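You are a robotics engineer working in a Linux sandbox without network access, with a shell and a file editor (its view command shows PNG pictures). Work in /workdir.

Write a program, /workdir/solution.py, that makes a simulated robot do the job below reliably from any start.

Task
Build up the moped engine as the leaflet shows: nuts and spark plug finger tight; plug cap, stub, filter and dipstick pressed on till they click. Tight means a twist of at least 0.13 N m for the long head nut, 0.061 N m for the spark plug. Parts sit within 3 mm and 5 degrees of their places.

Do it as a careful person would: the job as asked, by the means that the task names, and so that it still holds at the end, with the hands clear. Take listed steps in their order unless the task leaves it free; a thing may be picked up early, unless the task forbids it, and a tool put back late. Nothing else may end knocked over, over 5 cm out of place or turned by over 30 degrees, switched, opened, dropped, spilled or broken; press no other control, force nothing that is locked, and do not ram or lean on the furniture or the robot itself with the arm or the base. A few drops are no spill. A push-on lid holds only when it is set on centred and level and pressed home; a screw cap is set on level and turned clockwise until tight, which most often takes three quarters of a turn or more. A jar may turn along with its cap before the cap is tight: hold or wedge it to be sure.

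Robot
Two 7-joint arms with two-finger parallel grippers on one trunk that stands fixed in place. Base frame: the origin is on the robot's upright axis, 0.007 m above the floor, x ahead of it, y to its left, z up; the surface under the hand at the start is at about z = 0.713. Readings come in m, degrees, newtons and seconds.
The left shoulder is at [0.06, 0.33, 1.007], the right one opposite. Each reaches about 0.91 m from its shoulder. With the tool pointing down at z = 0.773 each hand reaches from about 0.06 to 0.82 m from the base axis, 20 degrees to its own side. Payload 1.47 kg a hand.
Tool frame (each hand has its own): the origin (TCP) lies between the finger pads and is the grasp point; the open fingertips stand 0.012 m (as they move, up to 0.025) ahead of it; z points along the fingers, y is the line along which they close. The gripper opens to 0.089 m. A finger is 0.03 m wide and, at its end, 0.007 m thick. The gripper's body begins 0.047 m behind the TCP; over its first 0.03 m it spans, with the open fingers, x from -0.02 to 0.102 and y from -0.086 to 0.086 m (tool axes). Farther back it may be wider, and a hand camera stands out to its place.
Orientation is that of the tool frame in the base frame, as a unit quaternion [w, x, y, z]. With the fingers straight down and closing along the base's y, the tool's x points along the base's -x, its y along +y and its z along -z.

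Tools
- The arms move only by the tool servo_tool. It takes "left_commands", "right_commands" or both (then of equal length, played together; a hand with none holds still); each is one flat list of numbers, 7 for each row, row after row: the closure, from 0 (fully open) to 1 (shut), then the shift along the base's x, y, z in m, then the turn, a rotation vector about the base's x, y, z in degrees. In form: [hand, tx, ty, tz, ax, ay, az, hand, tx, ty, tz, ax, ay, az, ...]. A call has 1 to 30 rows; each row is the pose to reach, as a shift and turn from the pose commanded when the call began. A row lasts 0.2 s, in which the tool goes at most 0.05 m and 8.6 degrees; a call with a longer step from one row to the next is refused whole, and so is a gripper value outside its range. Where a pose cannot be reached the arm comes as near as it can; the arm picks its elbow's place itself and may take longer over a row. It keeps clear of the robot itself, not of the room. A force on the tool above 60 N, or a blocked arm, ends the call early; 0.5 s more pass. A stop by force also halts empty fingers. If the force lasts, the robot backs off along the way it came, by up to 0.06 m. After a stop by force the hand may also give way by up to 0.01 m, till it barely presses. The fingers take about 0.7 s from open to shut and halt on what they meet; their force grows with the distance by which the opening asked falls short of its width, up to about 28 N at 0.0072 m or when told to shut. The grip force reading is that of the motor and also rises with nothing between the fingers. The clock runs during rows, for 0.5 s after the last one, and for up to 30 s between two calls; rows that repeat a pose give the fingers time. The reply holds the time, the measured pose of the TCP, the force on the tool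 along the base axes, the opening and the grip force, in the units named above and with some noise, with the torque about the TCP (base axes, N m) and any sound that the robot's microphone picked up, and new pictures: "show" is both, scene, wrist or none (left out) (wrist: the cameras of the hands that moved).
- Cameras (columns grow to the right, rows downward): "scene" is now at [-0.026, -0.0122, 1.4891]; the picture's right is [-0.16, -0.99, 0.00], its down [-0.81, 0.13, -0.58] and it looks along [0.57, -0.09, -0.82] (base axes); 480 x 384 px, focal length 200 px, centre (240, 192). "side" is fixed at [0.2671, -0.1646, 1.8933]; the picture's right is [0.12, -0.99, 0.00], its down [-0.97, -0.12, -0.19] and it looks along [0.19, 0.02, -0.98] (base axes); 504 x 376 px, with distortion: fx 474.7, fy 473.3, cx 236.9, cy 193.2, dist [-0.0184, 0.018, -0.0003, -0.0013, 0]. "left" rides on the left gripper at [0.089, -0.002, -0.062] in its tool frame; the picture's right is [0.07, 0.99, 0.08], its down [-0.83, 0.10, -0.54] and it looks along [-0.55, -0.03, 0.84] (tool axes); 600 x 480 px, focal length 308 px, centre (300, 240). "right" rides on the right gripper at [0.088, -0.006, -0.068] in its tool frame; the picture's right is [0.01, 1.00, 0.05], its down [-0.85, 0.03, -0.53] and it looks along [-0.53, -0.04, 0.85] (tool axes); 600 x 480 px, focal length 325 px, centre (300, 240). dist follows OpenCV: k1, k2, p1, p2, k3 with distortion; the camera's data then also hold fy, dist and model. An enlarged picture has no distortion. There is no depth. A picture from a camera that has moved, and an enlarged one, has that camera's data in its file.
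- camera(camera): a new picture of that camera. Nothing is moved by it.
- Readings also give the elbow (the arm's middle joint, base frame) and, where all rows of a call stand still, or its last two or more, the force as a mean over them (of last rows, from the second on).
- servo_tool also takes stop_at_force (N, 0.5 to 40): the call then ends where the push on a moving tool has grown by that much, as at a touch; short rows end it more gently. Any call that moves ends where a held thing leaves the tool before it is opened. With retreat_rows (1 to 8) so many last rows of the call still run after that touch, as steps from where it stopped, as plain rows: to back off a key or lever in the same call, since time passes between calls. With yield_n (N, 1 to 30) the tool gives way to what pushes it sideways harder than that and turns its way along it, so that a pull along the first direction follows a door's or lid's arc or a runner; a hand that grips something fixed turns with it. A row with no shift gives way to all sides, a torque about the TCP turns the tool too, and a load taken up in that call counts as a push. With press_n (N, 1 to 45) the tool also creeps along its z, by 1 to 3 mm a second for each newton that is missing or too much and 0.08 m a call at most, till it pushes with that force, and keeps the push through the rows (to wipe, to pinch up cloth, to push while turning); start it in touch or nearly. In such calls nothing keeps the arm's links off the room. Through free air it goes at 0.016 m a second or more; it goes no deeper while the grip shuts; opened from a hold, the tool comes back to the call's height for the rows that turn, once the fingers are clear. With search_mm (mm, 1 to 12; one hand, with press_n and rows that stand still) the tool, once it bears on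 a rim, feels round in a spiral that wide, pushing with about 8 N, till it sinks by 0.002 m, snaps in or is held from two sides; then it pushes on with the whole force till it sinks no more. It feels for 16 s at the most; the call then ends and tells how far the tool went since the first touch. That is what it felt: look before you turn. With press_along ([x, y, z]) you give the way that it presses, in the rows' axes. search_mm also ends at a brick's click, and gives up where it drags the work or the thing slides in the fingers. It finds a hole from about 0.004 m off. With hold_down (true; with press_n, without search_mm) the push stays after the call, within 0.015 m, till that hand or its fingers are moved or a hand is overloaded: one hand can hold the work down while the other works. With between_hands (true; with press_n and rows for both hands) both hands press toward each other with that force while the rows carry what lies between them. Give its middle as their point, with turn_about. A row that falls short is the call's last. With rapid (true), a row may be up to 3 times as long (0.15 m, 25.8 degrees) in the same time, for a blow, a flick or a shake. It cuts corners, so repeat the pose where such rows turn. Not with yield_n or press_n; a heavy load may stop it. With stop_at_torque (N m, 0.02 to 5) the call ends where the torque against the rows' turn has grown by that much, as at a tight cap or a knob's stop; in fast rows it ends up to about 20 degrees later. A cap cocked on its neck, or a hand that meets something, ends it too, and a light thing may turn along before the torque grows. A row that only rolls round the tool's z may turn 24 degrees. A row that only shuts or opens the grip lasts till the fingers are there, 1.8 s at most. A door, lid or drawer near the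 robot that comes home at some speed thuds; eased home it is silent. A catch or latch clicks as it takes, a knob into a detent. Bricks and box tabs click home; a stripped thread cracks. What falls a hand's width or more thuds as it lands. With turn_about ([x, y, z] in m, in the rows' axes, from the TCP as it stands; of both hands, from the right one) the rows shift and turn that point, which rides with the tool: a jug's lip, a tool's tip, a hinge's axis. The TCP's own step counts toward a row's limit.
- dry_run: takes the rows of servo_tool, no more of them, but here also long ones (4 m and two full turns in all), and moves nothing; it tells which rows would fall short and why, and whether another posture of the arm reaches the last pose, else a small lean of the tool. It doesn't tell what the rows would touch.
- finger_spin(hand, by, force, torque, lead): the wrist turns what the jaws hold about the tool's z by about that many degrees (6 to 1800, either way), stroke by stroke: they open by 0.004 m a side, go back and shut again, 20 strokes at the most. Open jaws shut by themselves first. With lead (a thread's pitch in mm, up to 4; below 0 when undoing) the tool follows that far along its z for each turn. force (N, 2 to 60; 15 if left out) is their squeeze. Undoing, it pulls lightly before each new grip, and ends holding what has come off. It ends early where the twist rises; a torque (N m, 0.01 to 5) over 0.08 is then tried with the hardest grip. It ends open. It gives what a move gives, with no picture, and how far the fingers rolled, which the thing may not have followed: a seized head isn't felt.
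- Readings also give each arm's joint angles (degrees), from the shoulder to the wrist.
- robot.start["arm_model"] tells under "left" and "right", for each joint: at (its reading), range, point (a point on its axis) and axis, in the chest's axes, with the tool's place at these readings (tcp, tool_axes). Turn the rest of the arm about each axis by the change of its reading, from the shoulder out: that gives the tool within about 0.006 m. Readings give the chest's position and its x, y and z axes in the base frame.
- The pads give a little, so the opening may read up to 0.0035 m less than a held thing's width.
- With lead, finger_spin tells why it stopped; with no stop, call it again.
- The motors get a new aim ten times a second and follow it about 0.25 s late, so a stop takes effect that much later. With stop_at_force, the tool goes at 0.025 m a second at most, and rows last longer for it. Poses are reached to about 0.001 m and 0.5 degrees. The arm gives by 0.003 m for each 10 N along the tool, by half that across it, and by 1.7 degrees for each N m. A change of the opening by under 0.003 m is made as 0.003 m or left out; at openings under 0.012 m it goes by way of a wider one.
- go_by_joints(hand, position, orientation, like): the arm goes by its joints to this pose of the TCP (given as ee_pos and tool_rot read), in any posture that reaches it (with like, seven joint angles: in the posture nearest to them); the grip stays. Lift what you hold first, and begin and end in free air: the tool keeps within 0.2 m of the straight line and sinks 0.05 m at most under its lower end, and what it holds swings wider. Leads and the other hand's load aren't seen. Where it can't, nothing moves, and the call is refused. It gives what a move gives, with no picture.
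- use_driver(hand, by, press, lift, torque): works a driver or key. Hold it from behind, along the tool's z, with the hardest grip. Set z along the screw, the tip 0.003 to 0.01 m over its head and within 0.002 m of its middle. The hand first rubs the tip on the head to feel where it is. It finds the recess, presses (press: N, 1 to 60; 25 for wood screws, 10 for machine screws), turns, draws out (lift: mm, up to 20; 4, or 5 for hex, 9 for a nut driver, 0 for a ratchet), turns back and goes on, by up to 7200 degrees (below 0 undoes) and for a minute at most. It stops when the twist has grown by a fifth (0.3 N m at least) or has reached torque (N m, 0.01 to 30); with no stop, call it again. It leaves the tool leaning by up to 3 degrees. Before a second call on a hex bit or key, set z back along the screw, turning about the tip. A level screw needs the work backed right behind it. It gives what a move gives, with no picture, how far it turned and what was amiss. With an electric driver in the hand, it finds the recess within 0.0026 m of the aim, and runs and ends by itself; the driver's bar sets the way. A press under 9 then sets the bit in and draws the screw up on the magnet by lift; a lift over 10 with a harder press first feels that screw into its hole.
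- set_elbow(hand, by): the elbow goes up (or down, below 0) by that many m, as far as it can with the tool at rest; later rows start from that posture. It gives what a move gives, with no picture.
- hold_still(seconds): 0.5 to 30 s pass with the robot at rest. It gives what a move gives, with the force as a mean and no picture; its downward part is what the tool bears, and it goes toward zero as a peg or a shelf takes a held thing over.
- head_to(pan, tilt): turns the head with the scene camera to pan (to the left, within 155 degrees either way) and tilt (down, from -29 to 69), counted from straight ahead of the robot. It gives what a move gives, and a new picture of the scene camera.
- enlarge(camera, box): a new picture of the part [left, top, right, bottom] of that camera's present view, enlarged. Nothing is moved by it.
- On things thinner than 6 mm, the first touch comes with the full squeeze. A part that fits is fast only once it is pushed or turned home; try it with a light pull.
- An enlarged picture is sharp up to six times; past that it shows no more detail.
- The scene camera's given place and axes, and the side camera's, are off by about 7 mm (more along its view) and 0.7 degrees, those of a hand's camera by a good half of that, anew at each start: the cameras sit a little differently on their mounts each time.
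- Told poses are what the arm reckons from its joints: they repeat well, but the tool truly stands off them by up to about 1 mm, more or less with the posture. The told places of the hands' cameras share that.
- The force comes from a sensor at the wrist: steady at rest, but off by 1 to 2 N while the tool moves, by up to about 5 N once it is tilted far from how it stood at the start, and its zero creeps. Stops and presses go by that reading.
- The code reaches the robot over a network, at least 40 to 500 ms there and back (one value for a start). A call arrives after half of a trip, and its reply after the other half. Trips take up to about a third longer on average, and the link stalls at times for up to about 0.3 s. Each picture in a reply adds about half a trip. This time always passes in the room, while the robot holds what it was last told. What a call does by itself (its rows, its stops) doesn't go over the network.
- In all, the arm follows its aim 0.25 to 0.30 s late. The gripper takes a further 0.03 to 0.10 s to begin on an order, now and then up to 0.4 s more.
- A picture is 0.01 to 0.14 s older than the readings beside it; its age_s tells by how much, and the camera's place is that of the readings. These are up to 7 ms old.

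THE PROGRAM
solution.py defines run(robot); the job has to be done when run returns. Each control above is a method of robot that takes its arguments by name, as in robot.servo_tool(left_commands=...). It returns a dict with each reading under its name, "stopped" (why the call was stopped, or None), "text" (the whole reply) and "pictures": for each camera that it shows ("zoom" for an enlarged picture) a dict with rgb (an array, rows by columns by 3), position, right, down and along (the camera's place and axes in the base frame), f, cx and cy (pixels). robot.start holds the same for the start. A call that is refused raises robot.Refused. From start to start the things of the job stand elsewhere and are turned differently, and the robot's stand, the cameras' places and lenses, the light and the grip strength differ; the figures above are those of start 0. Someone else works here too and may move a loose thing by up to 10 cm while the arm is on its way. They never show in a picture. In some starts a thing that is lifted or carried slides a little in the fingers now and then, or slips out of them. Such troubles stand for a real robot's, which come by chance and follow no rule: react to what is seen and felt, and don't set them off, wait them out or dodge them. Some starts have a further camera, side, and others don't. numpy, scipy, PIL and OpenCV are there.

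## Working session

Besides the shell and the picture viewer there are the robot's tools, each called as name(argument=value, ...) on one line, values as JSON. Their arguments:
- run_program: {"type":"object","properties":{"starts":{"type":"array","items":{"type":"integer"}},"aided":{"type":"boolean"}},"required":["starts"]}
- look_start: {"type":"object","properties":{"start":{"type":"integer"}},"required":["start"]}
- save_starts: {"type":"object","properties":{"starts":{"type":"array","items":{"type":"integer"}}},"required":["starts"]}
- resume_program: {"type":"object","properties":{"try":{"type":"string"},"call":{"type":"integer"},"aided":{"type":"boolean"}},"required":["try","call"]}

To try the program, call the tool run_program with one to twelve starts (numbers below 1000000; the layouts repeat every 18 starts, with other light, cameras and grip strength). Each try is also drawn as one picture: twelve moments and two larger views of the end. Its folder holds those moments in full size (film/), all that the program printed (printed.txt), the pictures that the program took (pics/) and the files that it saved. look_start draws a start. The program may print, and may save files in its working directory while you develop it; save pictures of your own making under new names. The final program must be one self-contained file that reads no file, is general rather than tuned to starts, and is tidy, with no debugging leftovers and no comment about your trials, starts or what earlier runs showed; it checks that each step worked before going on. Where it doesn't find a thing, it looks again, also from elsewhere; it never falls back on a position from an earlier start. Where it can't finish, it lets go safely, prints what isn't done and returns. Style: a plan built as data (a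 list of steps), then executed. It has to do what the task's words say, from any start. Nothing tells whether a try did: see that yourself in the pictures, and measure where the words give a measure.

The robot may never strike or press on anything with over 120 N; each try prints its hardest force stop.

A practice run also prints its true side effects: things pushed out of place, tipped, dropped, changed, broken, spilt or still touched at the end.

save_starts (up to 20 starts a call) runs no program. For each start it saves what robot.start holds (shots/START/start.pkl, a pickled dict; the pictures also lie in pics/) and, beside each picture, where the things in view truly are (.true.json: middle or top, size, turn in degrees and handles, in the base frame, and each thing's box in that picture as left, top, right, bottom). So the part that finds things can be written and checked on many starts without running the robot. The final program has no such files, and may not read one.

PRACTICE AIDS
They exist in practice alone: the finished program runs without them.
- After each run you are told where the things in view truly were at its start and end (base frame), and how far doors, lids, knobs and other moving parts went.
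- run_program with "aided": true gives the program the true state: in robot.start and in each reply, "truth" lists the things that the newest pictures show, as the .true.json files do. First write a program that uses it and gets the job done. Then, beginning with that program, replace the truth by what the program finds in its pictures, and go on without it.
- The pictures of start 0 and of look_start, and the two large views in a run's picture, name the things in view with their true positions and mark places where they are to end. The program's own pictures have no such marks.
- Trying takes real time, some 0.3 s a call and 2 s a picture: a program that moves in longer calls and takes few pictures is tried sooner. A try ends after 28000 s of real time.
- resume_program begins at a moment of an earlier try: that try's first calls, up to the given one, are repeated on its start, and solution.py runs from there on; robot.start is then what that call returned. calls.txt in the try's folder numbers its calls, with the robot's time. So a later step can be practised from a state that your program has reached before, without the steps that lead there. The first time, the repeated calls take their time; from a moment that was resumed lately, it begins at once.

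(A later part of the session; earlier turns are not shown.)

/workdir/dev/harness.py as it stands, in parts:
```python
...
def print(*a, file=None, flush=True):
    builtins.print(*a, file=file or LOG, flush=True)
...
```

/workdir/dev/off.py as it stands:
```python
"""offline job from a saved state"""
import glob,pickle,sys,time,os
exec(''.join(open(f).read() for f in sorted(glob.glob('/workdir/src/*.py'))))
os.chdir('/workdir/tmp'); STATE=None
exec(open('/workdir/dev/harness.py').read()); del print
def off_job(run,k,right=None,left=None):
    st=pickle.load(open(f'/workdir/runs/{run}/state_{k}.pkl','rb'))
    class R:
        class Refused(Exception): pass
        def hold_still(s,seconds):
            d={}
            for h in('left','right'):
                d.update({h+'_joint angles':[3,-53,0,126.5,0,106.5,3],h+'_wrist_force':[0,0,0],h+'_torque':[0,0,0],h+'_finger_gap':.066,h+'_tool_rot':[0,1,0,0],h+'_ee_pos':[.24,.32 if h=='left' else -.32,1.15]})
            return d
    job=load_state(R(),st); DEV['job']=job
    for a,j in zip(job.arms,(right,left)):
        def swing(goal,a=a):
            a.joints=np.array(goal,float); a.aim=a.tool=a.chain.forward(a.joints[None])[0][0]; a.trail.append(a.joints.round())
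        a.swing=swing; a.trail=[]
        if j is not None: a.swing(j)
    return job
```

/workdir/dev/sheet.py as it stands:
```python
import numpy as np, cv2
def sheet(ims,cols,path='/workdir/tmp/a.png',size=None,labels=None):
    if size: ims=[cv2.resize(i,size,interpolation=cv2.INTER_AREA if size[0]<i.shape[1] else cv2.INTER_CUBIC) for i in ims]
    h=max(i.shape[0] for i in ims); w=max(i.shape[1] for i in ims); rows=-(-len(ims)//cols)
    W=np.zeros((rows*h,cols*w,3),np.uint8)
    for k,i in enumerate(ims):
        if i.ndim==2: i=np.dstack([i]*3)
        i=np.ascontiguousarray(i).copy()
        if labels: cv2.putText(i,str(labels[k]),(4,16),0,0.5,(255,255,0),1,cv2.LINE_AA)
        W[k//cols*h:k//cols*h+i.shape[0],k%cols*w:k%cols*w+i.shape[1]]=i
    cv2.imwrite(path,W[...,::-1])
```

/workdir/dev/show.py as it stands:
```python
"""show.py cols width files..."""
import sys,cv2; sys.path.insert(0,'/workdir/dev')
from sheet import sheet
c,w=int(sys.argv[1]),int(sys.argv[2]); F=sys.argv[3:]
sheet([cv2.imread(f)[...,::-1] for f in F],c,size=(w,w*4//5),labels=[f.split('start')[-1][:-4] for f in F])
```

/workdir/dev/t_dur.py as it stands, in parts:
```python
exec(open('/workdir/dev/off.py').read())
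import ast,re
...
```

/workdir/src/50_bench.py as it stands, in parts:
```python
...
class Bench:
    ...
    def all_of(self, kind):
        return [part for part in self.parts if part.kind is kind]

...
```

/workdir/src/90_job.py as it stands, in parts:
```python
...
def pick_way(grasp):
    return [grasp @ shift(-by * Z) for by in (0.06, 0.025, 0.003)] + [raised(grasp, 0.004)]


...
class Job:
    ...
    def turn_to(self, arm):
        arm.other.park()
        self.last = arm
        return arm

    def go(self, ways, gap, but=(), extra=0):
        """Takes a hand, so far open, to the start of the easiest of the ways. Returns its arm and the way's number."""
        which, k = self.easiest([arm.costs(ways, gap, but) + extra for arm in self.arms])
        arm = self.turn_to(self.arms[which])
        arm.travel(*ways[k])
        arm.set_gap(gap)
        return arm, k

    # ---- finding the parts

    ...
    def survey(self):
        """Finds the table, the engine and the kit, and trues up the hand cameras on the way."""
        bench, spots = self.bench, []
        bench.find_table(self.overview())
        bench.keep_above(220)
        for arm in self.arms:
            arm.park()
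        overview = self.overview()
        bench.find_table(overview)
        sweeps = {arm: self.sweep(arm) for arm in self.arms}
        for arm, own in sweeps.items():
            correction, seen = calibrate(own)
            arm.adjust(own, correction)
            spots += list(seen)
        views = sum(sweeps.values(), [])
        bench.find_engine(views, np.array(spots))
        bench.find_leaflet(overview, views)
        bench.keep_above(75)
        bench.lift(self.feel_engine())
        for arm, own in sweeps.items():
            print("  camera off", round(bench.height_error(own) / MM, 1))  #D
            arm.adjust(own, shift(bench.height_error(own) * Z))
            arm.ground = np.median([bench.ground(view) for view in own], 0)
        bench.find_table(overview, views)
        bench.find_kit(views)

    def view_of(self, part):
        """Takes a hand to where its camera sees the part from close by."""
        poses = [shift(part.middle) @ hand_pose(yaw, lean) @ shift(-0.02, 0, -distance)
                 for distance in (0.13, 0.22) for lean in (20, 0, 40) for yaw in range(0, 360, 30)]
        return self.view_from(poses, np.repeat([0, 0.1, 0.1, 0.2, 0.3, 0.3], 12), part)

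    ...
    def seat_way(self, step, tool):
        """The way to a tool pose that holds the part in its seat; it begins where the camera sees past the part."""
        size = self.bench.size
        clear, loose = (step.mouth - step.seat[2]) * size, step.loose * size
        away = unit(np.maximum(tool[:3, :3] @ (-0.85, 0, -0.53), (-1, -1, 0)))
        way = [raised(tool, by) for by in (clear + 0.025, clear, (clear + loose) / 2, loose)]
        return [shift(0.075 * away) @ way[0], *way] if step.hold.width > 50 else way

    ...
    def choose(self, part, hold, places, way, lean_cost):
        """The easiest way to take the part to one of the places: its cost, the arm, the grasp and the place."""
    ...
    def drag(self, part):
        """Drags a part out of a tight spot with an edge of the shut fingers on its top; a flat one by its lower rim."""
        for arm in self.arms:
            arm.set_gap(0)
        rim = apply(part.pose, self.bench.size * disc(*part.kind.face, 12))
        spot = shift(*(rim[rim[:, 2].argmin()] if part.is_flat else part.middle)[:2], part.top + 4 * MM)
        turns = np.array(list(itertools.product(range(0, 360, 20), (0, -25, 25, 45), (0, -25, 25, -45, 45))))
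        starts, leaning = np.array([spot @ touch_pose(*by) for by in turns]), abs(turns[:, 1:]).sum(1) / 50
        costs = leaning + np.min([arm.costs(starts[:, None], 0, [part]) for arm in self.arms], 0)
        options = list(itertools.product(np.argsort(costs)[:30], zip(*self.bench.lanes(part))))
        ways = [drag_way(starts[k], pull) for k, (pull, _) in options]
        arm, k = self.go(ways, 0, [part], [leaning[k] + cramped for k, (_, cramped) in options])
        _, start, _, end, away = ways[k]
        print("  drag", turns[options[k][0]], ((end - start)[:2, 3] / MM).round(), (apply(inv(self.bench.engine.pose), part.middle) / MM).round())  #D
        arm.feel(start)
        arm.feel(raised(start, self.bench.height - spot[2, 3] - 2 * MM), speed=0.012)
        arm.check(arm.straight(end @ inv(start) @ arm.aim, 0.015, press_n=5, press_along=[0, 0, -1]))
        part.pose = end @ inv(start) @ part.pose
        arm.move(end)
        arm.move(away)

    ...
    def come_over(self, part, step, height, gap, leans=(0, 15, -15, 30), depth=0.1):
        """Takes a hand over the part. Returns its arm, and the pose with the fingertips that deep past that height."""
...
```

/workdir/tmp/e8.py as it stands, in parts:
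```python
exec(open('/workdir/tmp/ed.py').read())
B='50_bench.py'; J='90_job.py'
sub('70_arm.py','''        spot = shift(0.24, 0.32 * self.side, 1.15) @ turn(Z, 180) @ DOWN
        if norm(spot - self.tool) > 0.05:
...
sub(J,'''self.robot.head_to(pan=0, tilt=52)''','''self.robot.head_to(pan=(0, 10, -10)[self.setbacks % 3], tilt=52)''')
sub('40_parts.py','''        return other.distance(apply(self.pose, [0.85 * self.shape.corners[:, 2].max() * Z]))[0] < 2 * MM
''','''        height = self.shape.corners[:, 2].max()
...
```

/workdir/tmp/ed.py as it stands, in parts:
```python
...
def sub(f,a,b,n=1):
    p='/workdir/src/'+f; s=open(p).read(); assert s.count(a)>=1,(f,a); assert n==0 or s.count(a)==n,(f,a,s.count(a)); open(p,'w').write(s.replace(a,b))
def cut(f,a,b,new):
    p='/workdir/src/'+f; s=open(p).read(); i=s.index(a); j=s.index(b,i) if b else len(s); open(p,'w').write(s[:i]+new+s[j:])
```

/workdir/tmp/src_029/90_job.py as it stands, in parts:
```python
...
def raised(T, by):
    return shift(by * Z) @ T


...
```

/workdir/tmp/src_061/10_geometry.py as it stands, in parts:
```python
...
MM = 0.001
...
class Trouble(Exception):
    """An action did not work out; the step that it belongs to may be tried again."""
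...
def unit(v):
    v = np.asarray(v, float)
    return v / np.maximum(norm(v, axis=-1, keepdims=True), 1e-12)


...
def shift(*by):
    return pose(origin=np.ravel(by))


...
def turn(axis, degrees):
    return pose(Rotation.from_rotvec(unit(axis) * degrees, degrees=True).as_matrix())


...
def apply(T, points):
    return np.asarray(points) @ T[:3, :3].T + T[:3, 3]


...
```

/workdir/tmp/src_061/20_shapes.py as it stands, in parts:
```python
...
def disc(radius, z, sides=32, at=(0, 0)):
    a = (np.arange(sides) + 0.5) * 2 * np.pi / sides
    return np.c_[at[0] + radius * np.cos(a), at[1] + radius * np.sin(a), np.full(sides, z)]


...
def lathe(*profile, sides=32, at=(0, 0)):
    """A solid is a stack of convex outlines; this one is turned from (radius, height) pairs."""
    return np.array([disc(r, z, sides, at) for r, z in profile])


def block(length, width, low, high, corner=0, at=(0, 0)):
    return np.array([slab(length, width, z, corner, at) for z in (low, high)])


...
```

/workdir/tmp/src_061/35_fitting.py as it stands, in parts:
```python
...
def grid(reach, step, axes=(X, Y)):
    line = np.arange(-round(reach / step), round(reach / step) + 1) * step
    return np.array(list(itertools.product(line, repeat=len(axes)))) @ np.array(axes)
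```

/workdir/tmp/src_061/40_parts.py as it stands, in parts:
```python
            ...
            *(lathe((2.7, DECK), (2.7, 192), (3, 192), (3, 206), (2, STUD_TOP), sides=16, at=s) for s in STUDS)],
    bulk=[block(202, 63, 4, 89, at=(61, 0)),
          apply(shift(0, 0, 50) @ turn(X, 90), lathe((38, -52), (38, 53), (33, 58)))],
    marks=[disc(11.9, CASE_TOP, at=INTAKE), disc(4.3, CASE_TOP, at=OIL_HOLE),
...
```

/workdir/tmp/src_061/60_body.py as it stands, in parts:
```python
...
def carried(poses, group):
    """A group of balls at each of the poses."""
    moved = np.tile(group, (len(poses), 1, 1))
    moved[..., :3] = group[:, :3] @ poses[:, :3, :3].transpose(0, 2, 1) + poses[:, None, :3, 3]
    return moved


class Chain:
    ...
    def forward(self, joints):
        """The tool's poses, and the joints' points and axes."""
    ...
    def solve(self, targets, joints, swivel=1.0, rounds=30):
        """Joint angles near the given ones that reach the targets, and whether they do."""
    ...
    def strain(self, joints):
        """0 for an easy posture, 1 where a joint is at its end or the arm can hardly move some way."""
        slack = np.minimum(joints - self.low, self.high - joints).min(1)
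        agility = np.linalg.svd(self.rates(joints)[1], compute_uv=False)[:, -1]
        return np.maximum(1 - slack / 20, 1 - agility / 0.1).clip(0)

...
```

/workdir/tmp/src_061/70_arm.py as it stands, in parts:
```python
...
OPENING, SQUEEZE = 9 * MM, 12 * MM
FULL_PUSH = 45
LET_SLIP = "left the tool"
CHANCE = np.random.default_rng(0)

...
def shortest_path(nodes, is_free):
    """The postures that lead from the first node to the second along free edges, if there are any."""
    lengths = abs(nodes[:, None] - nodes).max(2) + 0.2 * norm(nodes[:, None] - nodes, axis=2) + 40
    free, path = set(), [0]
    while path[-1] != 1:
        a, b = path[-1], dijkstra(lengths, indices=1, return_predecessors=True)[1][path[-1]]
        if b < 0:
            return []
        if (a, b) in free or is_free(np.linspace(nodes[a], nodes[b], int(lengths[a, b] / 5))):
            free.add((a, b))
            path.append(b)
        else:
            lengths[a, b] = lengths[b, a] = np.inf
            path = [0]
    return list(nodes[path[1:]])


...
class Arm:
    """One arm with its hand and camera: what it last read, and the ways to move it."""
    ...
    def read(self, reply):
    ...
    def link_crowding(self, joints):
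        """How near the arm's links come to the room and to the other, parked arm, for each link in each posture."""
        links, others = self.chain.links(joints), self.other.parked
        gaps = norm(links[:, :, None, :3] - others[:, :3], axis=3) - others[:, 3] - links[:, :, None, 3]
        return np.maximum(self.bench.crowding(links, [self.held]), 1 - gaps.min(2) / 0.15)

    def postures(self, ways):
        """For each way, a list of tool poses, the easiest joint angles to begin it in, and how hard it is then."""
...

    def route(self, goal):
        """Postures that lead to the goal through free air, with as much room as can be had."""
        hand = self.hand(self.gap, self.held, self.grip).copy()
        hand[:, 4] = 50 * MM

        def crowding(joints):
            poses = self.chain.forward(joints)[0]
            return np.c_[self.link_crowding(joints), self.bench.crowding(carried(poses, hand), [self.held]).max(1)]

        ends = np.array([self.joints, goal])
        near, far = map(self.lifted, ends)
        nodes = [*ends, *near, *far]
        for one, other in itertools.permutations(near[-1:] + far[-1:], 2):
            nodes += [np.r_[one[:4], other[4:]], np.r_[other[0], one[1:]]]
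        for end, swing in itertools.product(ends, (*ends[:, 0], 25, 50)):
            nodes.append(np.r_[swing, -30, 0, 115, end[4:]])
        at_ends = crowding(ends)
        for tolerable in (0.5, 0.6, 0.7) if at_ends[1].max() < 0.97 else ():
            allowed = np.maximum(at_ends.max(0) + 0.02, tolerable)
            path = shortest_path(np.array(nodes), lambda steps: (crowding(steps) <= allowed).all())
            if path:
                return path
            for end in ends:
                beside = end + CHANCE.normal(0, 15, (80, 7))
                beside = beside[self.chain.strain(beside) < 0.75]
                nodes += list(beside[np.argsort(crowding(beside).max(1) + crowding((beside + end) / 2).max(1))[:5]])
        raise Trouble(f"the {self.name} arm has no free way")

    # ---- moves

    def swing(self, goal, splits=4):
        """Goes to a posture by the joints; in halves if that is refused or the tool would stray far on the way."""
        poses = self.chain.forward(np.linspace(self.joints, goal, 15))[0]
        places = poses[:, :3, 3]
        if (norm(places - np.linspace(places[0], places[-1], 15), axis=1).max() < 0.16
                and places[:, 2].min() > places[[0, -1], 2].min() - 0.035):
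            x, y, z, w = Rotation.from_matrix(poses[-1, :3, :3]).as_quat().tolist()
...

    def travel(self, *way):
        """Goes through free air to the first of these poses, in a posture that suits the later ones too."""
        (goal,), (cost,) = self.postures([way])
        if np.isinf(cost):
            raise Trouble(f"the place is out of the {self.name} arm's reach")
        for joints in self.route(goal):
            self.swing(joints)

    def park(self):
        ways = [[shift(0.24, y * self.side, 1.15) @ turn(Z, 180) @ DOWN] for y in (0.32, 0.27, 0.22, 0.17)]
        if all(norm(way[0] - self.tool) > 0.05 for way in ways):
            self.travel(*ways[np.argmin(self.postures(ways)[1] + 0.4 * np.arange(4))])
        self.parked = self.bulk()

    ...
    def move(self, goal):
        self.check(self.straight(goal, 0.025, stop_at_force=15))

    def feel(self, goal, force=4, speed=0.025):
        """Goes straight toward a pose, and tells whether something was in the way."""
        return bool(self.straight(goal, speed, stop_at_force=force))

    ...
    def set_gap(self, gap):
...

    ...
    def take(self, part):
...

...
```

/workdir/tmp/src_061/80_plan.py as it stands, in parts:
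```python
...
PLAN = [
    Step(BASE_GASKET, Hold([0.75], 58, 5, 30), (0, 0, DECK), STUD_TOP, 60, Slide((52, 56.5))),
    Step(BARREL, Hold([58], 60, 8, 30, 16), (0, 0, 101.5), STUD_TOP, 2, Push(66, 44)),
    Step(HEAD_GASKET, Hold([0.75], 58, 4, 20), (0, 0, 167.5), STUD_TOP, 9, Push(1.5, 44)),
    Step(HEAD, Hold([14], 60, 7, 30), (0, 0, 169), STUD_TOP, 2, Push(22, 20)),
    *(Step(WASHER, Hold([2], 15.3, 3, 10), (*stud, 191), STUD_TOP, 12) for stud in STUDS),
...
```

```bash
cd /workdir && cp -r src tmp/src_064 && cat > tmp/e1.py <<'E'
exec(open('/workdir/tmp/ed.py').read())
sub('40_parts.py','''    bulk=[block(202, 63, 4, 89, at=(61, 0)),
          apply(shift(0, 0, 50) @ turn(X, 90), lathe((38, -52), (38, 53), (33, 58)))],''',
'''    bulk=[block(202, 63, 4, 89, at=(61, 0)), block(32, 80, 4, 13, at=(118, 0)),
          apply(shift(0, 0, 50) @ turn(X, 90), lathe((38, -52), (38, 53), (33, 58))),
          apply(shift(119, 0, 50) @ turn(X, 90), lathe((22, 32), (22, 46), sides=12))],''',1)
cut('70_arm.py','    def route(self, goal):','    # ---- moves','''    def hand_crowding(self, poses):
        """How near the hand, with what it holds, comes to the room in each of the poses."""
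        hand = self.hand(self.gap, self.held, self.grip).copy()
        hand[:, 4] = 50 * MM
        return self.bench.crowding(carried(poses, hand), [self.held]).max(1)

    def doors(self, T):
        """Roomier poses from which a straight way leads to a cramped one, the best first; last, that pose itself."""
        cramped, found = self.hand_crowding(T[None])[0], []
        for way in unit([-T[:3, 2], *grid(1, 1) + Z, *disc(1, 0.1, 8)]) if cramped > CRAMPED else ():
            steps = np.arange(1, 9) * 0.01
            poses = np.array([shift(by * way) @ T for by in steps])
            crowding = self.hand_crowding(poses)
            costs = np.maximum(crowding, 0.45) + steps - 0.05 * way[2]
            costs[(np.maximum.accumulate(crowding) > cramped + 0.03) | (crowding > cramped - 0.06)] = np.inf
            found += [(costs.min(), poses[costs.argmin()])] if np.isfinite(costs.min()) else []
        return [door for _, door in sorted(found, key=lambda option: option[0])[:6]] + [T]

    def route(self, goal):
        """Postures that lead to the goal through free air; there may be little room only near a cramped end."""
        def crowding(joints):
            return np.c_[self.link_crowding(joints), self.hand_crowding(self.chain.forward(joints)[0])]

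        def is_free(a, b):
            steps = np.linspace(a, b, int((8 + norm(b - a) / 3.5) * 0.5 / (1 - tolerable)))
            from_ends = norm((steps[:, None] - ends) * LEVERS, axis=2)[..., None]
            return (crowding(steps) <= np.maximum((at_ends + 0.03 - taper * from_ends).max(1), tolerable)).all()

        ends = np.array([self.joints, goal])
        near, far = map(self.lifted, ends)
        nodes = [*ends, *near, *far]
        for one, other in itertools.permutations(near[-1:] + far[-1:], 2):
            nodes += [np.r_[one[:4], other[4:]], np.r_[other[0], one[1:]]]
        for end, swing in itertools.product(ends, (*ends[:, 0], 25, 50)):
            nodes.append(np.r_[swing, -30, 0, 115, end[4:]])
        at_ends = crowding(ends)
        for tolerable, taper in ((0.5, 1), (0.6, 0.6), (0.7, 0.3)) if at_ends[1].max() < 0.97 else ():
            path = shortest_path(np.array(nodes), is_free)
            if path:
                self.route_info = tolerable, at_ends.max(1), at_ends[:, -1]  #D
                return path
            for end in ends:
                beside = end + CHANCE.normal(0, 15, (80, 7))
                beside = beside[self.chain.strain(beside) < 0.75]
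                nodes += list(beside[np.argsort(crowding(beside).max(1) + crowding((beside + end) / 2).max(1))[:5]])
        raise Trouble(f"the {self.name} arm has no free way")

''')
E
cat tmp/ed.py
```

```text
import re
def sub(f,a,b,n=1):
    p='/workdir/src/'+f; s=open(p).read(); assert s.count(a)>=1,(f,a); assert n==0 or s.count(a)==n,(f,a,s.count(a)); open(p,'w').write(s.replace(a,b))
def cut(f,a,b,new):
    p='/workdir/src/'+f; s=open(p).read(); i=s.index(a); j=s.index(b,i) if b else len(s); open(p,'w').write(s[:i]+new+s[j:])
```

```bash
cd /workdir && cat > tmp/e1.py <<'E'
exec(open('/workdir/tmp/ed.py').read())
sub('40_parts.py','''    bulk=[block(202, 63, 4, 89, at=(61, 0)),
          apply(shift(0, 0, 50) @ turn(X, 90), lathe((38, -52), (38, 53), (33, 58)))],''',
'''    bulk=[block(202, 63, 4, 89, at=(61, 0)), block(32, 80, 4, 13, at=(118, 0)),
          apply(shift(0, 0, 50) @ turn(X, 90), lathe((38, -52), (38, 53), (33, 58))),
          apply(shift(119, 0, 50) @ turn(X, 90), lathe((22, 32), (22, 46), sides=12))],''',1)
cut('70_arm.py','    def route(self, goal):','    # ---- moves','''    def hand_crowding(self, poses):
        """How near the hand, with what it holds, comes to the room in each of the poses."""
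        hand = self.hand(self.gap, self.held, self.grip).copy()
        hand[:, 4] = 50 * MM
        return self.bench.crowding(carried(poses, hand), [self.held]).max(1)

    def doors(self, T):
        """Roomier poses from which a straight way leads to a cramped one, the best first."""
        cramped, steps, found = self.hand_crowding(T[None])[0], np.arange(1, 9) * 0.01, []
        for way in unit([-T[:3, 2], *grid(1, 1) + Z, *disc(1, 0.1, 8)]) if cramped > CRAMPED else ():
            poses = np.array([shift(by * way) @ T for by in steps])
            crowding = self.hand_crowding(poses)
            costs = np.maximum(crowding, 0.45) + steps - 0.05 * way[2]
            costs[(np.maximum.accumulate(crowding) > cramped + 0.03) | (crowding > cramped - 0.06)] = np.inf
            found.append((costs.min(), poses[costs.argmin()]))
        return [door for cost, door in sorted(found, key=lambda option: option[0])[:6] if np.isfinite(cost)]

    def route(self, goal):
        """Postures that lead to the goal through free air; the hand may have little room only near a cramped end."""
        def crowding(joints):
            return np.c_[self.link_crowding(joints), self.hand_crowding(self.chain.forward(joints)[0])]

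        def is_free(steps):
            apart = (self.chain.forward(steps)[0][:, None] - self.chain.forward(ends)[0]) * (0.1, 0.1, 0.1, 1)
            allowed = np.tile(at_ends + 0.03, (len(steps), 1, 1))
            allowed[..., -1] -= taper * norm(apart, axis=(2, 3))
            return (crowding(steps) <= np.maximum(allowed.max(1), tolerable)).all()

        ends = np.array([self.joints, goal])
        near, far = map(self.lifted, ends)
        nodes = [*ends, *near, *far]
        for one, other in itertools.permutations(near[-1:] + far[-1:], 2):
            nodes += [np.r_[one[:4], other[4:]], np.r_[other[0], one[1:]]]
        for end, swing in itertools.product(ends, (*ends[:, 0], 25, 50)):
            nodes.append(np.r_[swing, -30, 0, 115, end[4:]])
        at_ends = crowding(ends)
        for tolerable, taper in ((0.5, 1.5), (0.6, 0.7), (0.7, 0.2)) if at_ends[1].max() < 0.97 else ():
            path = shortest_path(np.array(nodes), is_free)
            if path:
                if tolerable > 0.5 or at_ends[:, -1].max() > CRAMPED: print("  route", tolerable, at_ends[:, -1].round(2), len(path))  #D
                return path
            for end in ends:
                beside = end + CHANCE.normal(0, 15, (80, 7))
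                beside = beside[self.chain.strain(beside) < 0.75]
                nodes += list(beside[np.argsort(crowding(beside).max(1) + crowding((beside + end) / 2).max(1))[:5]])
        print("  no route", at_ends[:, -1].round(2), at_ends[:, :-1].max(1).round(2), ends.round())  #D
        raise Trouble(f"the {self.name} arm has no free way")

''')
sub('70_arm.py','int(lengths[a, b] / 5)','int(lengths[a, b] / 3.5)')
sub('70_arm.py','FULL_PUSH = 45\n','FULL_PUSH = 45\nCRAMPED = 0.65\n')
cut('70_arm.py','    def travel(self, *way):','    def park(self):','''    def back_out(self):
        """Takes the hand gently out of a cramped place."""
        for door in self.doors(self.aim):
            joints, reached = self.chain.solve(door[None], self.joints[None])
            if reached[0] and max(self.chain.strain(joints)[0], self.link_crowding(joints).max()) < 0.8:
                print("  out", ((door - self.aim)[:3, 3] / MM).round())  #D
                return self.move(door)

    def travel(self, *way):
        """Goes through free air to the first of these poses, in a posture that suits the later ones too."""
        entries = [*self.doors(way[0]), way[0]]
        goals, costs = self.postures([[entry, *way] for entry in entries])
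        k = np.argmin(costs + 0.3 * np.arange(len(entries)))
        if np.isinf(costs[k]):
            raise Trouble(f"the place is out of the {self.name} arm's reach")
        self.back_out()
        for joints in self.route(goals[k]):
            self.swing(joints)
        if k < len(entries) - 1:
            print("  in", ((entries[k] - way[0])[:3, 3] / MM).round())  #D
            self.move(way[0])

''')
sub('90_job.py','''        arm = self.turn_to(self.arms[which])
        arm.travel(*ways[k])
''','''        arm = self.turn_to(self.arms[which])
        if arm.gap > gap + 5 * MM:
            arm.back_out()
            arm.set_gap(gap)
        arm.travel(*ways[k])
''')
sub('90_job.py','''        for arm in self.arms:
            arm.set_gap(0)
        rim =''','''        rim =''')
sub('90_job.py','''        arm.feel(start)
        arm.feel(raised(start, self.bench.height - spot[2, 3] - 2 * MM), speed=0.012)
''','''        if arm.feel(start) and (arm.tool - start)[2, 3] > 2 * MM:
            arm.move(over)
            raise Trouble(f"the fingers did not get to the {part.kind.name}")
        arm.feel(raised(start, self.bench.height - spot[2, 3] - 2 * MM), speed=0.012)
''')
sub('90_job.py','_, start, _, end, away = ways[k]','over, start, _, end, away = ways[k]')
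E
python tmp/e1.py && python dev/build.py dev/m_drop4.py && python -c "import solution" && cat dev/m_first.py
```

```text
def run(robot):
    job = begin(robot); steps(job)
```

```bash
cd /workdir && cat > dev/t_route.py <<'E'
exec(open('/workdir/dev/off.py').read())
import collections,builtins
C=collections.Counter(); TT=[]
def print(*a,**k):
    if a and str(a[0]).strip() in('in','out','route','no route'):
        C[a[0].strip()+(str(a[1]) if a[0].strip()=='route' else '')]+=1
        if a[0].strip()=='no route' or (a[0].strip()=='route' and a[2].max()>0.7): builtins.print(CUR,*a)
for run in sys.argv[1:]:
  for k in range(0,16):
    try: job=off_job(run,k)
    except FileNotFoundError: continue
    b=job.bench; step=PLAN[k]; CUR=(run,k)
    for a in job.arms:
        def move(T,a=a):
            j,ok=a.chain.solve(T[None],a.joints[None]); C['unreached']+=not ok[0]; a.swing(j[0])
        def set_gap(g,a=a): a.gap=g
        def travel(*w,a=a):
            t=time.time(); Arm.travel(a,*w); TT.append(time.time()-t)
        a.move=move; a.set_gap=set_gap; a.look=lambda *x:None; a.travel=travel
    job.find_on_seat=lambda *x:None
    try:
        part=[p for p in b.all_of(step.kind) if p not in b.mounted][0]
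        job.view_of(part)
        turns = np.array([turn(Z, by) for by in range(0, 360, 180 if step.kind.period == 180 else 15)]); seats=job.seat(step)@turns
        cost,arm,grasp,seat=job.choose(part,step.hold,seats,lambda tool: job.seat_way(step,tool),1.5)
        if not arm: C['noplan']+=1; continue
        w=step.hold.width*b.size
        job.turn_to(arm).set_gap(w+OPENING); arm.travel(*pick_way(grasp)); arm.move(grasp); arm.gap=w; arm.take(part); arm.move(raised(grasp,0.03))
        way=job.seat_way(step,seat@inv(arm.grip)); arm.travel(*way); arm.move(way[-4]); arm.held=None; arm.gap=w+OPENING; part.pose=seat
        if step.fasten and k:
            job.come_over(part,step,step.fasten.height,0 if type(step.fasten) is Press else w+OPENING if type(step.fasten) is Screw else step.fasten.gap*MM)
        job.last.park()
    except (Trouble,IndexError) as e: builtins.print(CUR,repr(e))
builtins.print(C,len(TT),np.mean(TT),np.max(TT))
E
export OMP_NUM_THREADS=1; (python dev/t_route.py 064_start19 064_start20 064_start21 > tmp/r1.txt 2>&1 &  python dev/t_route.py 064_start22 064_start23 064_start25 > tmp/r2.txt 2>&1; wait); tail -n 20 tmp/r1.txt tmp/r2.txt | cut -c1-220
```

```text
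==> tmp/r1.txt <==
Counter({'out': 22, 'in': 7, 'route0.6': 4, 'noplan': 1, 'unreached': 0}) 250 0.16955291748046875 2.1729860305786133

==> tmp/r2.txt <==
Counter({'out': 19, 'in': 9, 'noplan': 1, 'route0.6': 1, 'unreached': 0}) 245 0.16642413042029555 4.327786922454834
```

run_program(starts=[19,20,21,26,27,28], aided=true)

```text
start 19: the simulator could not run this start; take another

start 20: the simulator could not run this start; take another

start 21: the simulator could not run this start; take another

start 26: the simulator could not run this start; take another

start 27: the simulator could not run this start; take another

start 28: the simulator could not run this start; take another
```

```bash
cd /workdir && df -h . /tmp | cat && free -m && ls runs | tail -8 && du -sh runs && ps aux --sort=-%mem | head -5 | cut -c1-160 && wc solution.py
```

```text
Filesystem      Size  Used Avail Use% Mounted on
/dev/vda        252G   29G   54G  35% /
/dev/vda        252G   29G   54G  35% /
               total        used        free      shared  buff/cache   available
Mem:            3984         454        2435          13        1390        3529
Swap:              0           0           0
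064_start23
064_start25
065_start19
065_start20
065_start21
065_start26
065_start27
065_start28
25G	runs
USER       PID %CPU %MEM    VSZ   RSS TTY      STAT START   TIME COMMAND
root         1  0.4  0.3  69736 16060 ?        S<Ll Jan04   8:13 /process_api --firecracker-init --addr 0.0.0.0:2024 --max-ws-buffer-size 32768 --block-local-co
agent     7280  0.0  0.1   7112  4240 ?        R    19:13   0:00 ps aux --sort=-%mem
agent      450  0.0  0.0   6208  3656 ?        Ss   Jan04   0:01 bash /dev/fd/3
  2325  15297 125774 solution.py
```

```bash
cd /workdir && ls -la runs/065_start19 runs/065_start26 | head -30; tail -n 5 runs/065_start19/*.txt | cut -c1-200
```

```text
runs/065_start19:
total 111640
drwxr-xr-x   4 agent agent   12288 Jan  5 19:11 .
drwxr-xr-x 202 agent agent    4096 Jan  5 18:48 ..
drwxr-xr-x   2 agent agent   36864 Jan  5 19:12 .link
-rw-r--r--   1 agent agent    9924 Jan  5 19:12 log.txt
-rw-r--r--   1 agent agent   42233 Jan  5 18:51 n0056_001_locate.jpg
-rw-r--r--   1 agent agent  871152 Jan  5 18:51 n0056_001_locate.pkl
-rw-r--r--   1 agent agent   40568 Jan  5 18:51 n0059_002_hover.jpg
-rw-r--r--   1 agent agent  871151 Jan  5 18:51 n0059_002_hover.pkl
-rw-r--r--   1 agent agent   52868 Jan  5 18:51 n0068_003_grip.jpg
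-rw-r--r--   1 agent agent  870992 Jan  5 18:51 n0068_003_grip.pkl
-rw-r--r--   1 agent agent   55747 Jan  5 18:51 n0069_004_engine.jpg
-rw-r--r--   1 agent agent  871150 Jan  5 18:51 n0069_004_engine.pkl
-rw-r--r--   1 agent agent   55829 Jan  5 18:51 n0073_005_grip.jpg
-rw-r--r--   1 agent agent  870992 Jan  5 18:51 n0073_005_grip.pkl
-rw-r--r--   1 agent agent   76521 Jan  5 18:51 n0080_006_engine.jpg
-rw-r--r--   1 agent agent  871308 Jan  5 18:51 n0080_006_engine.pkl
-rw-r--r--   1 agent agent   71502 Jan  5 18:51 n0082_007_engine.jpg
-rw-r--r--   1 agent agent  871308 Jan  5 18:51 n0082_007_engine.pkl
-rw-r--r--   1 agent agent   56247 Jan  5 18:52 n0092_008_engine.jpg
-rw-r--r--   1 agent agent  871308 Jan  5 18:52 n0092_008_engine.pkl
-rw-r--r--   1 agent agent   52146 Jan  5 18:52 n0092_009_after.jpg
-rw-r--r--   1 agent agent  871315 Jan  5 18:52 n0092_009_after.pkl
-rw-r--r--   1 agent agent   50775 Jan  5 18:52 n0099_010_locate.jpg
-rw-r--r--   1 agent agent  871159 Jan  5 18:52 n0099_010_locate.pkl
-rw-r--r--   1 agent agent   53601 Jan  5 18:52 n0103_011_hover.jpg
-rw-r--r--   1 agent agent  871158 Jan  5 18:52 n0103_011_hover.pkl
-rw-r--r--   1 agent agent   59547 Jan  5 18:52 n0112_012_grip.jpg
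-rw-r--r--   1 agent agent  870999 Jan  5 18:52 n0112_012_grip.pkl
==> runs/065_start19/log.txt <==
  n0629_103_again 0.81 [ -5.1  16.3 -16.2] 
  lies 4.8 198.2
  plan 0 (np.float64(0.15), 'right', 10, 10, array([-4., -8., 12.]))
  n0633_104_hover 0.70 [2. 1. 0.] 
  [636] row 4 (right hand): F

==> runs/065_start19/printed.txt <==

==> runs/065_start19/spy.txt <==
633 1411.0 enlarge {'camera': 'right', 'box': [217.11, 155.37, 337.11, 251.37]} -> {} {'5.00 times; it has an f, cx and cy of its own': ''}
634 1414.3 servo_tool {'stop_at_force': 15, 'right_commands': ([0.7194, -0.0007, -0.0035, -0.0295, 0.0527, -0.0874, 0.8077], 6)} -> {'ee_pos': [0.4037, 0.0571, 0.9722], 'tool_rot': [0.044, 0.862, 0.49
635 1416.5 servo_tool {'stop_at_force': 4, 'right_commands': ([0.7194, -0.0024, -0.0046, -0.0267, 0.0498, -0.0548, -0.0492], 6)} -> {'ee_pos': [0.4015, 0.0524, 0.9455], 'tool_rot': [0.043, 0.863, 0.49
636 1418.3 servo_tool {'stop_at_force': 3, 'right_commands': ([0.7194, 0.0, 0.0, -0.0062, -0.0797, 0.086, 0.0086], 4)} -> {'ee_pos': [0.4015, 0.0524, 0.9414], 'tool_rot': [0.043, 0.863, 0.498, -0.074]
637 1419.4 servo_tool {'stop_at_force': 15, 'right_commands': ([0.7194, 0.0, 0.0, 0.0006, 0.0, 0.0, 0.0], 1)} -> {'ee_pos': [0.4016, 0.0525, 0.9414], 'tool_rot': [0.043, 0.863, 0.498, -0.074], 'wrist_
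```

```bash
cd /workdir && for r in runs/065_*; do echo "$r $(stat -c %y $r/log.txt | cut -c12-19) in $(grep -c '^  in ' $r/log.txt) out $(grep -c '^  out ' $r/log.txt) $(grep STEP $r/log.txt | tail -1)"; grep -E "Setback|limit|route|CRASH|TROUBLE|DROPPED|drag" $r/log.txt | cut -c1-130; done; find runs -maxdepth 2 -name 'n*.pkl' -not -path 'runs/06[45]_*' -delete; du -sh runs
```

```text
runs/065_start19 19:12:01 in 10 out 14 STEP 7 washer call 270 t 565.7 real 557
  route 0.6 [0.52 0.  ] 2
  route 0.6 [0.4 0.5] 2
  DROPPED 109 59 30
Setback: dropped.
Setback: the fingers did not get the washer.
Setback: the fingers did not get the washer.
  drag [340  25   0] [49.  9.] [106.  66.   8.]
  route 0.6 [0.57 0.56] 3
Setback: no washer is to be seen.
  route 0.6 [0.37 0.  ] 2
runs/065_start20 19:12:08 in 8 out 13 STEP 13 plug cap call 641 t 1290.5 real 1384
  route 0.6 [0. 0.] 2
  route 0.6 [0.41 0.11] 2
Setback: the copper head gasket slipped out.
  DROPPED -54 -1 210
Setback: dropped.
  DROPPED -54 20 225
Setback: dropped.
  DROPPED 163 50 30
Setback: dropped.
  DROPPED 104 53 30
Setback: dropped.
runs/065_start21 19:12:08 in 4 out 8 STEP 12 spark plug call 574 t 1082.9 real 1232
  route 0.6 [0.   0.59] 2
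  route 0.7 [0.51 0.  ] 2
  DROPPED -54 10 210
Setback: dropped.
  DROPPED 110 -50 90
Setback: dropped.
  DROPPED 126 -51 60
Setback: dropped.
runs/065_start26 19:12:48 in 1 out 2 STEP 7 washer call 280 t 628.0 real 688
  route 0.6 [0.51 0.  ] 2
Setback: the cylinder head has been moved.
  DROPPED -54 43 120
Setback: dropped.
Setback: no washer is to be seen.
Setback: no washer is to be seen.
runs/065_start27 19:12:09 in 4 out 6 STEP 12 spark plug call 635 t 1210.7 real 1306
  DROPPED -54 -11 210
Setback: dropped.
  DROPPED 126 -54 30
Setback: dropped.
  DROPPED 73 -47 45
Setback: dropped.
  drag [260   0 -45] [-49.   9.] [ 78. -46.  37.]
runs/065_start28 19:11:52 in 7 out 11 STEP 12 spark plug call 721 t 1315.8 real 1361
Setback: the base gasket slipped out.
Setback: the fingers did not get the washer.
Setback: the fingers did not get the washer.
  DROPPED 98 -51 90
Setback: dropped.
Setback: there is no room for a hand.
Setback: the fingers did not get the washer.
Setback: the fingers did not get the washer.
Setback: there is no room for a hand.
Setback: there is no room for a hand.
TROUBLE gave up [([0.49, -0.008, 0.721], 180), ([0.606, 0.054, 0.902], 0), ([0.651, 0.012, 0.902], 0), ([0.647, 0.057, 0.902], 0)]
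  DROPPED -54 -44 30
Setback: dropped.
  drag [220  25 -45] [ 0. 50.] [-46. -40.  16.]
Setback: the spark plug slipped out.
  route 0.5 [0.66 0.  ] 1
Setback: the spark plug slipped out.
14G	runs
```

```bash
cd /workdir && sed -n '/STEP 7/,$p' runs/065_start19/log.txt | cut -c1-170 | tail -n 75; grep -B12 "Setback: the fingers did not get the washer" runs/065_start28/log.txt | head -32 | cut -c1-150
```

```text
  n0434_074_again 0.24 [-14.    2.4   5.4] 
  lies 94.3 2.7
  out [ 0.  0. 30.]
  n0439_075_locate 0.57 [0.9 0.3 0. ] 
  n0443_076_again 0.66 [ 0.8  0.5 -0.3] 
  lies 3.0 3.1
  plan 0 None
  aside 0 0 0.78 right 30
  out [ 0.  0. 20.]
  n0448_077_hover 0.71 [-0.4 -0.2 -0.1] 
  [450] row 6 (right hand): F
Setback: the fingers did not get the washer.
  in [21.  0. 21.]
  n0457_078_locate 0.58 [-0.9  0.   0. ] 
  out [21.  0. 21.]
  n0461_079_again 0.67 [-1.  -0.1  1.1] 
  lies 9.5 3.3
  plan 0 None
  drag [340  25   0] [49.  9.] [106.  66.   8.]
  [467] row 5 (right hand): F
  out [ 0.  0. 20.]
  n0474_080_locate 0.00 [7.1 4.7 0. ] 
  n0477_081_again 0.00 [-7.8 15.4 12.5] 
  lies 92.3 11.5
  leads [(np.float64(0.74), array([ 0.509, -0.074,  0.721])), (np.float64(0.38), array([ 0.263, -0.192,  0.721])), (np.float64(0.0), array([ 0.19 , -0.422,  0.716]))]
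  n0491_082_locate 0.00 [4.8 7.2 0. ] 
  n0496_083_again 0.46 [ 5.8 17.2  0.4] 
  lies 92.5 3.9
  n0499_084_locate 0.17 [-2.6  8.8  0. ] 
  n0505_085_again 0.13 [-0.8 13.3  4.3] 
  lies 88.0 8.2
  n0508_086_locate 0.10 [6.3 7.7 0. ] 
  n0511_087_again 0.05 [-14.3 -13.3  14.5] 
  lies 88.6 18.0
  route 0.6 [0.57 0.56] 3
  n0516_088_locate 0.18 [-1.9  3.9  0. ] 
  n0520_089_again 0.28 [  8.8 -12.7  -1.5] 
  lies 94.0 -3.5
  leads [(np.float64(0.65), array([ 0.507, -0.073,  0.721])), (np.float64(0.33), array([ 0.259, -0.192,  0.721])), (np.float64(0.0), array([ 0.457, -0.333,  0.716]))]
  n0565_090_locate 0.15 [-0. -0.  0.] 
  n0568_091_again 0.27 [10.9 17.4 -9.9] 
  lies 106.2 1.9
  n0571_092_locate 0.42 [ 8.3 10.4  0. ] 
  in [ 0.  0. 20.]
  n0575_093_again 0.32 [12.1  5.2 11.6] 
  lies 98.2 15.9
  out [ 0.  0. 20.]
  in [ 0.  0. 30.]
  n0580_094_locate 0.18 [0.9 2.  0. ] 
  out [ 0.  0. 30.]
  n0585_095_again 0.43 [-13.5  -2.6   4. ] 
  lies 93.8 2.2
  in [ 0.  0. 20.]
  n0590_096_locate 0.56 [ 3.7 -0.8  0. ] 
  out [ 0.  0. 20.]
  in [ 0.  0. 20.]
  n0595_097_again 0.25 [ 2.9  3.5 11.8] 
  lies 101.0 13.8
Setback: no washer is to be seen.
  out [ 0.  0. 20.]
  POSTURE [10.035, -0.497, -1.6, 117.465, -70.054, 15.437, 114.886] [-3.2, -0.4, 11.7, 117.4, -69.7, 15.6, 114.7]
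  leads [(np.float64(0.61), array([ 0.507, -0.073,  0.721])), (np.float64(0.4), array([ 0.274, -0.199,  0.721])), (np.float64(0.01), array([ 0.585, -0.072,  0.716]))]
  n0613_098_locate 0.02 [ 9.3 -7.8  0. ] 
  n0616_099_again 0.25 [-10.5 -10.9   0.5] 
  lies 91.4 4.2
  route 0.6 [0.37 0.  ] 2
  n0620_100_locate 0.00 [0.8 1.3 0. ] 
  n0623_101_again 0.21 [ 0.4 11.5 -4.3] 
  lies 88.5 204.8
  n0626_102_locate 0.00 [-4.5  0.4  0. ] 
  n0629_103_again 0.81 [ -5.1  16.3 -16.2] 
  lies 4.8 198.2
  plan 0 (np.float64(0.15), 'right', 10, 10, array([-4., -8., 12.]))
  n0633_104_hover 0.70 [2. 1. 0.] 
  [636] row 4 (right hand): F
  n0205_037_grip 0.64 [ 0.  -0.3  2.9] [-0.1  0.1 -0.2]
  pushed [0.8 0.3 2.4]
  n0212_038_engine 0.56 [ 0.3 -0.8 -0.1] 
  n0212_039_after 0.80 [0.5 0.  2.4] 0.3
  eased [ 0.4 -0.4  0.2]
  n0216_040_engine 0.54 [ 0.5 -1.1 -0.2] 
  n0216_041_after 0.81 [ 0.5 -0.1  2.1] 0.1
STEP 4 washer call 216 t 419.8 real 491
  n0220_042_locate 0.73 [-2.1 -2.5  0. ] 
  plan 0 (np.float64(0.22), 'left', 10, 10, array([ 3., -5., 11.]))
  n0223_043_hover 0.68 [-0.3 -0.1  0.1] 
  gripped 0.0 [ 0.7 -0.5  1.3]
Setback: the fingers did not get the washer.
--
  gripped 15.4 [ 0.1  0.3 -2.9]
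  n0246_047_grip 0.81 [ 0.3 -0.1  0.3] [-0.1  3.2 -0. ]
  n0247_048_engine 0.60 [ 0.8 -0.3  0.9] 
  low 3.0 felt [0.1 0.  3.1]
  n0251_049_grip 0.76 [ 0.1 -0.   0.3] [-0.4  0.3 -0. ]
  n0254_050_engine 0.59 [ 1.1 -0.4  0.9] 
  n0254_051_after 0.77 [0. 0. 1.] 0.4
STEP 5 washer call 254 t 471.2 real 534
  n0258_052_locate 0.75 [8.  2.5 0. ] 
  plan 0 (np.float64(0.37), 'right', 10, 10, array([-5.,  0., 11.]))
  n0262_053_hover 0.66 [ 4.6  1.2 -0. ] 
  gripped 3.8 [-0.   0.4  0.6]
Setback: the fingers did not get the washer.
--
  leads [(np.float64(0.44), array([ 0.488, -0.21 ,  0.722])), (np.float64(0.43), array([ 0.487, -0.299,  0.722])), (np.float64(0.4), array([ 0.487, -0
  n0462_085_locate 0.39 [ 3.7 -3.1  0. ] 
  n0465_086_again 0.43 [16.4  4.8  4.3] 
  lies 88.6 7.9
```

```bash
cd /workdir && R=runs/065_start19; python dev/show.py 4 400 $R/n0461_079*.jpg $R/n0474_080*.jpg $R/n0491_082*.jpg $R/n0496_083*.jpg $R/n0565_090*.jpg $R/n0568_091*.jpg $R/n0613_098*.jpg $R/n0629_103*.jpg
```

```text
(no output)
```

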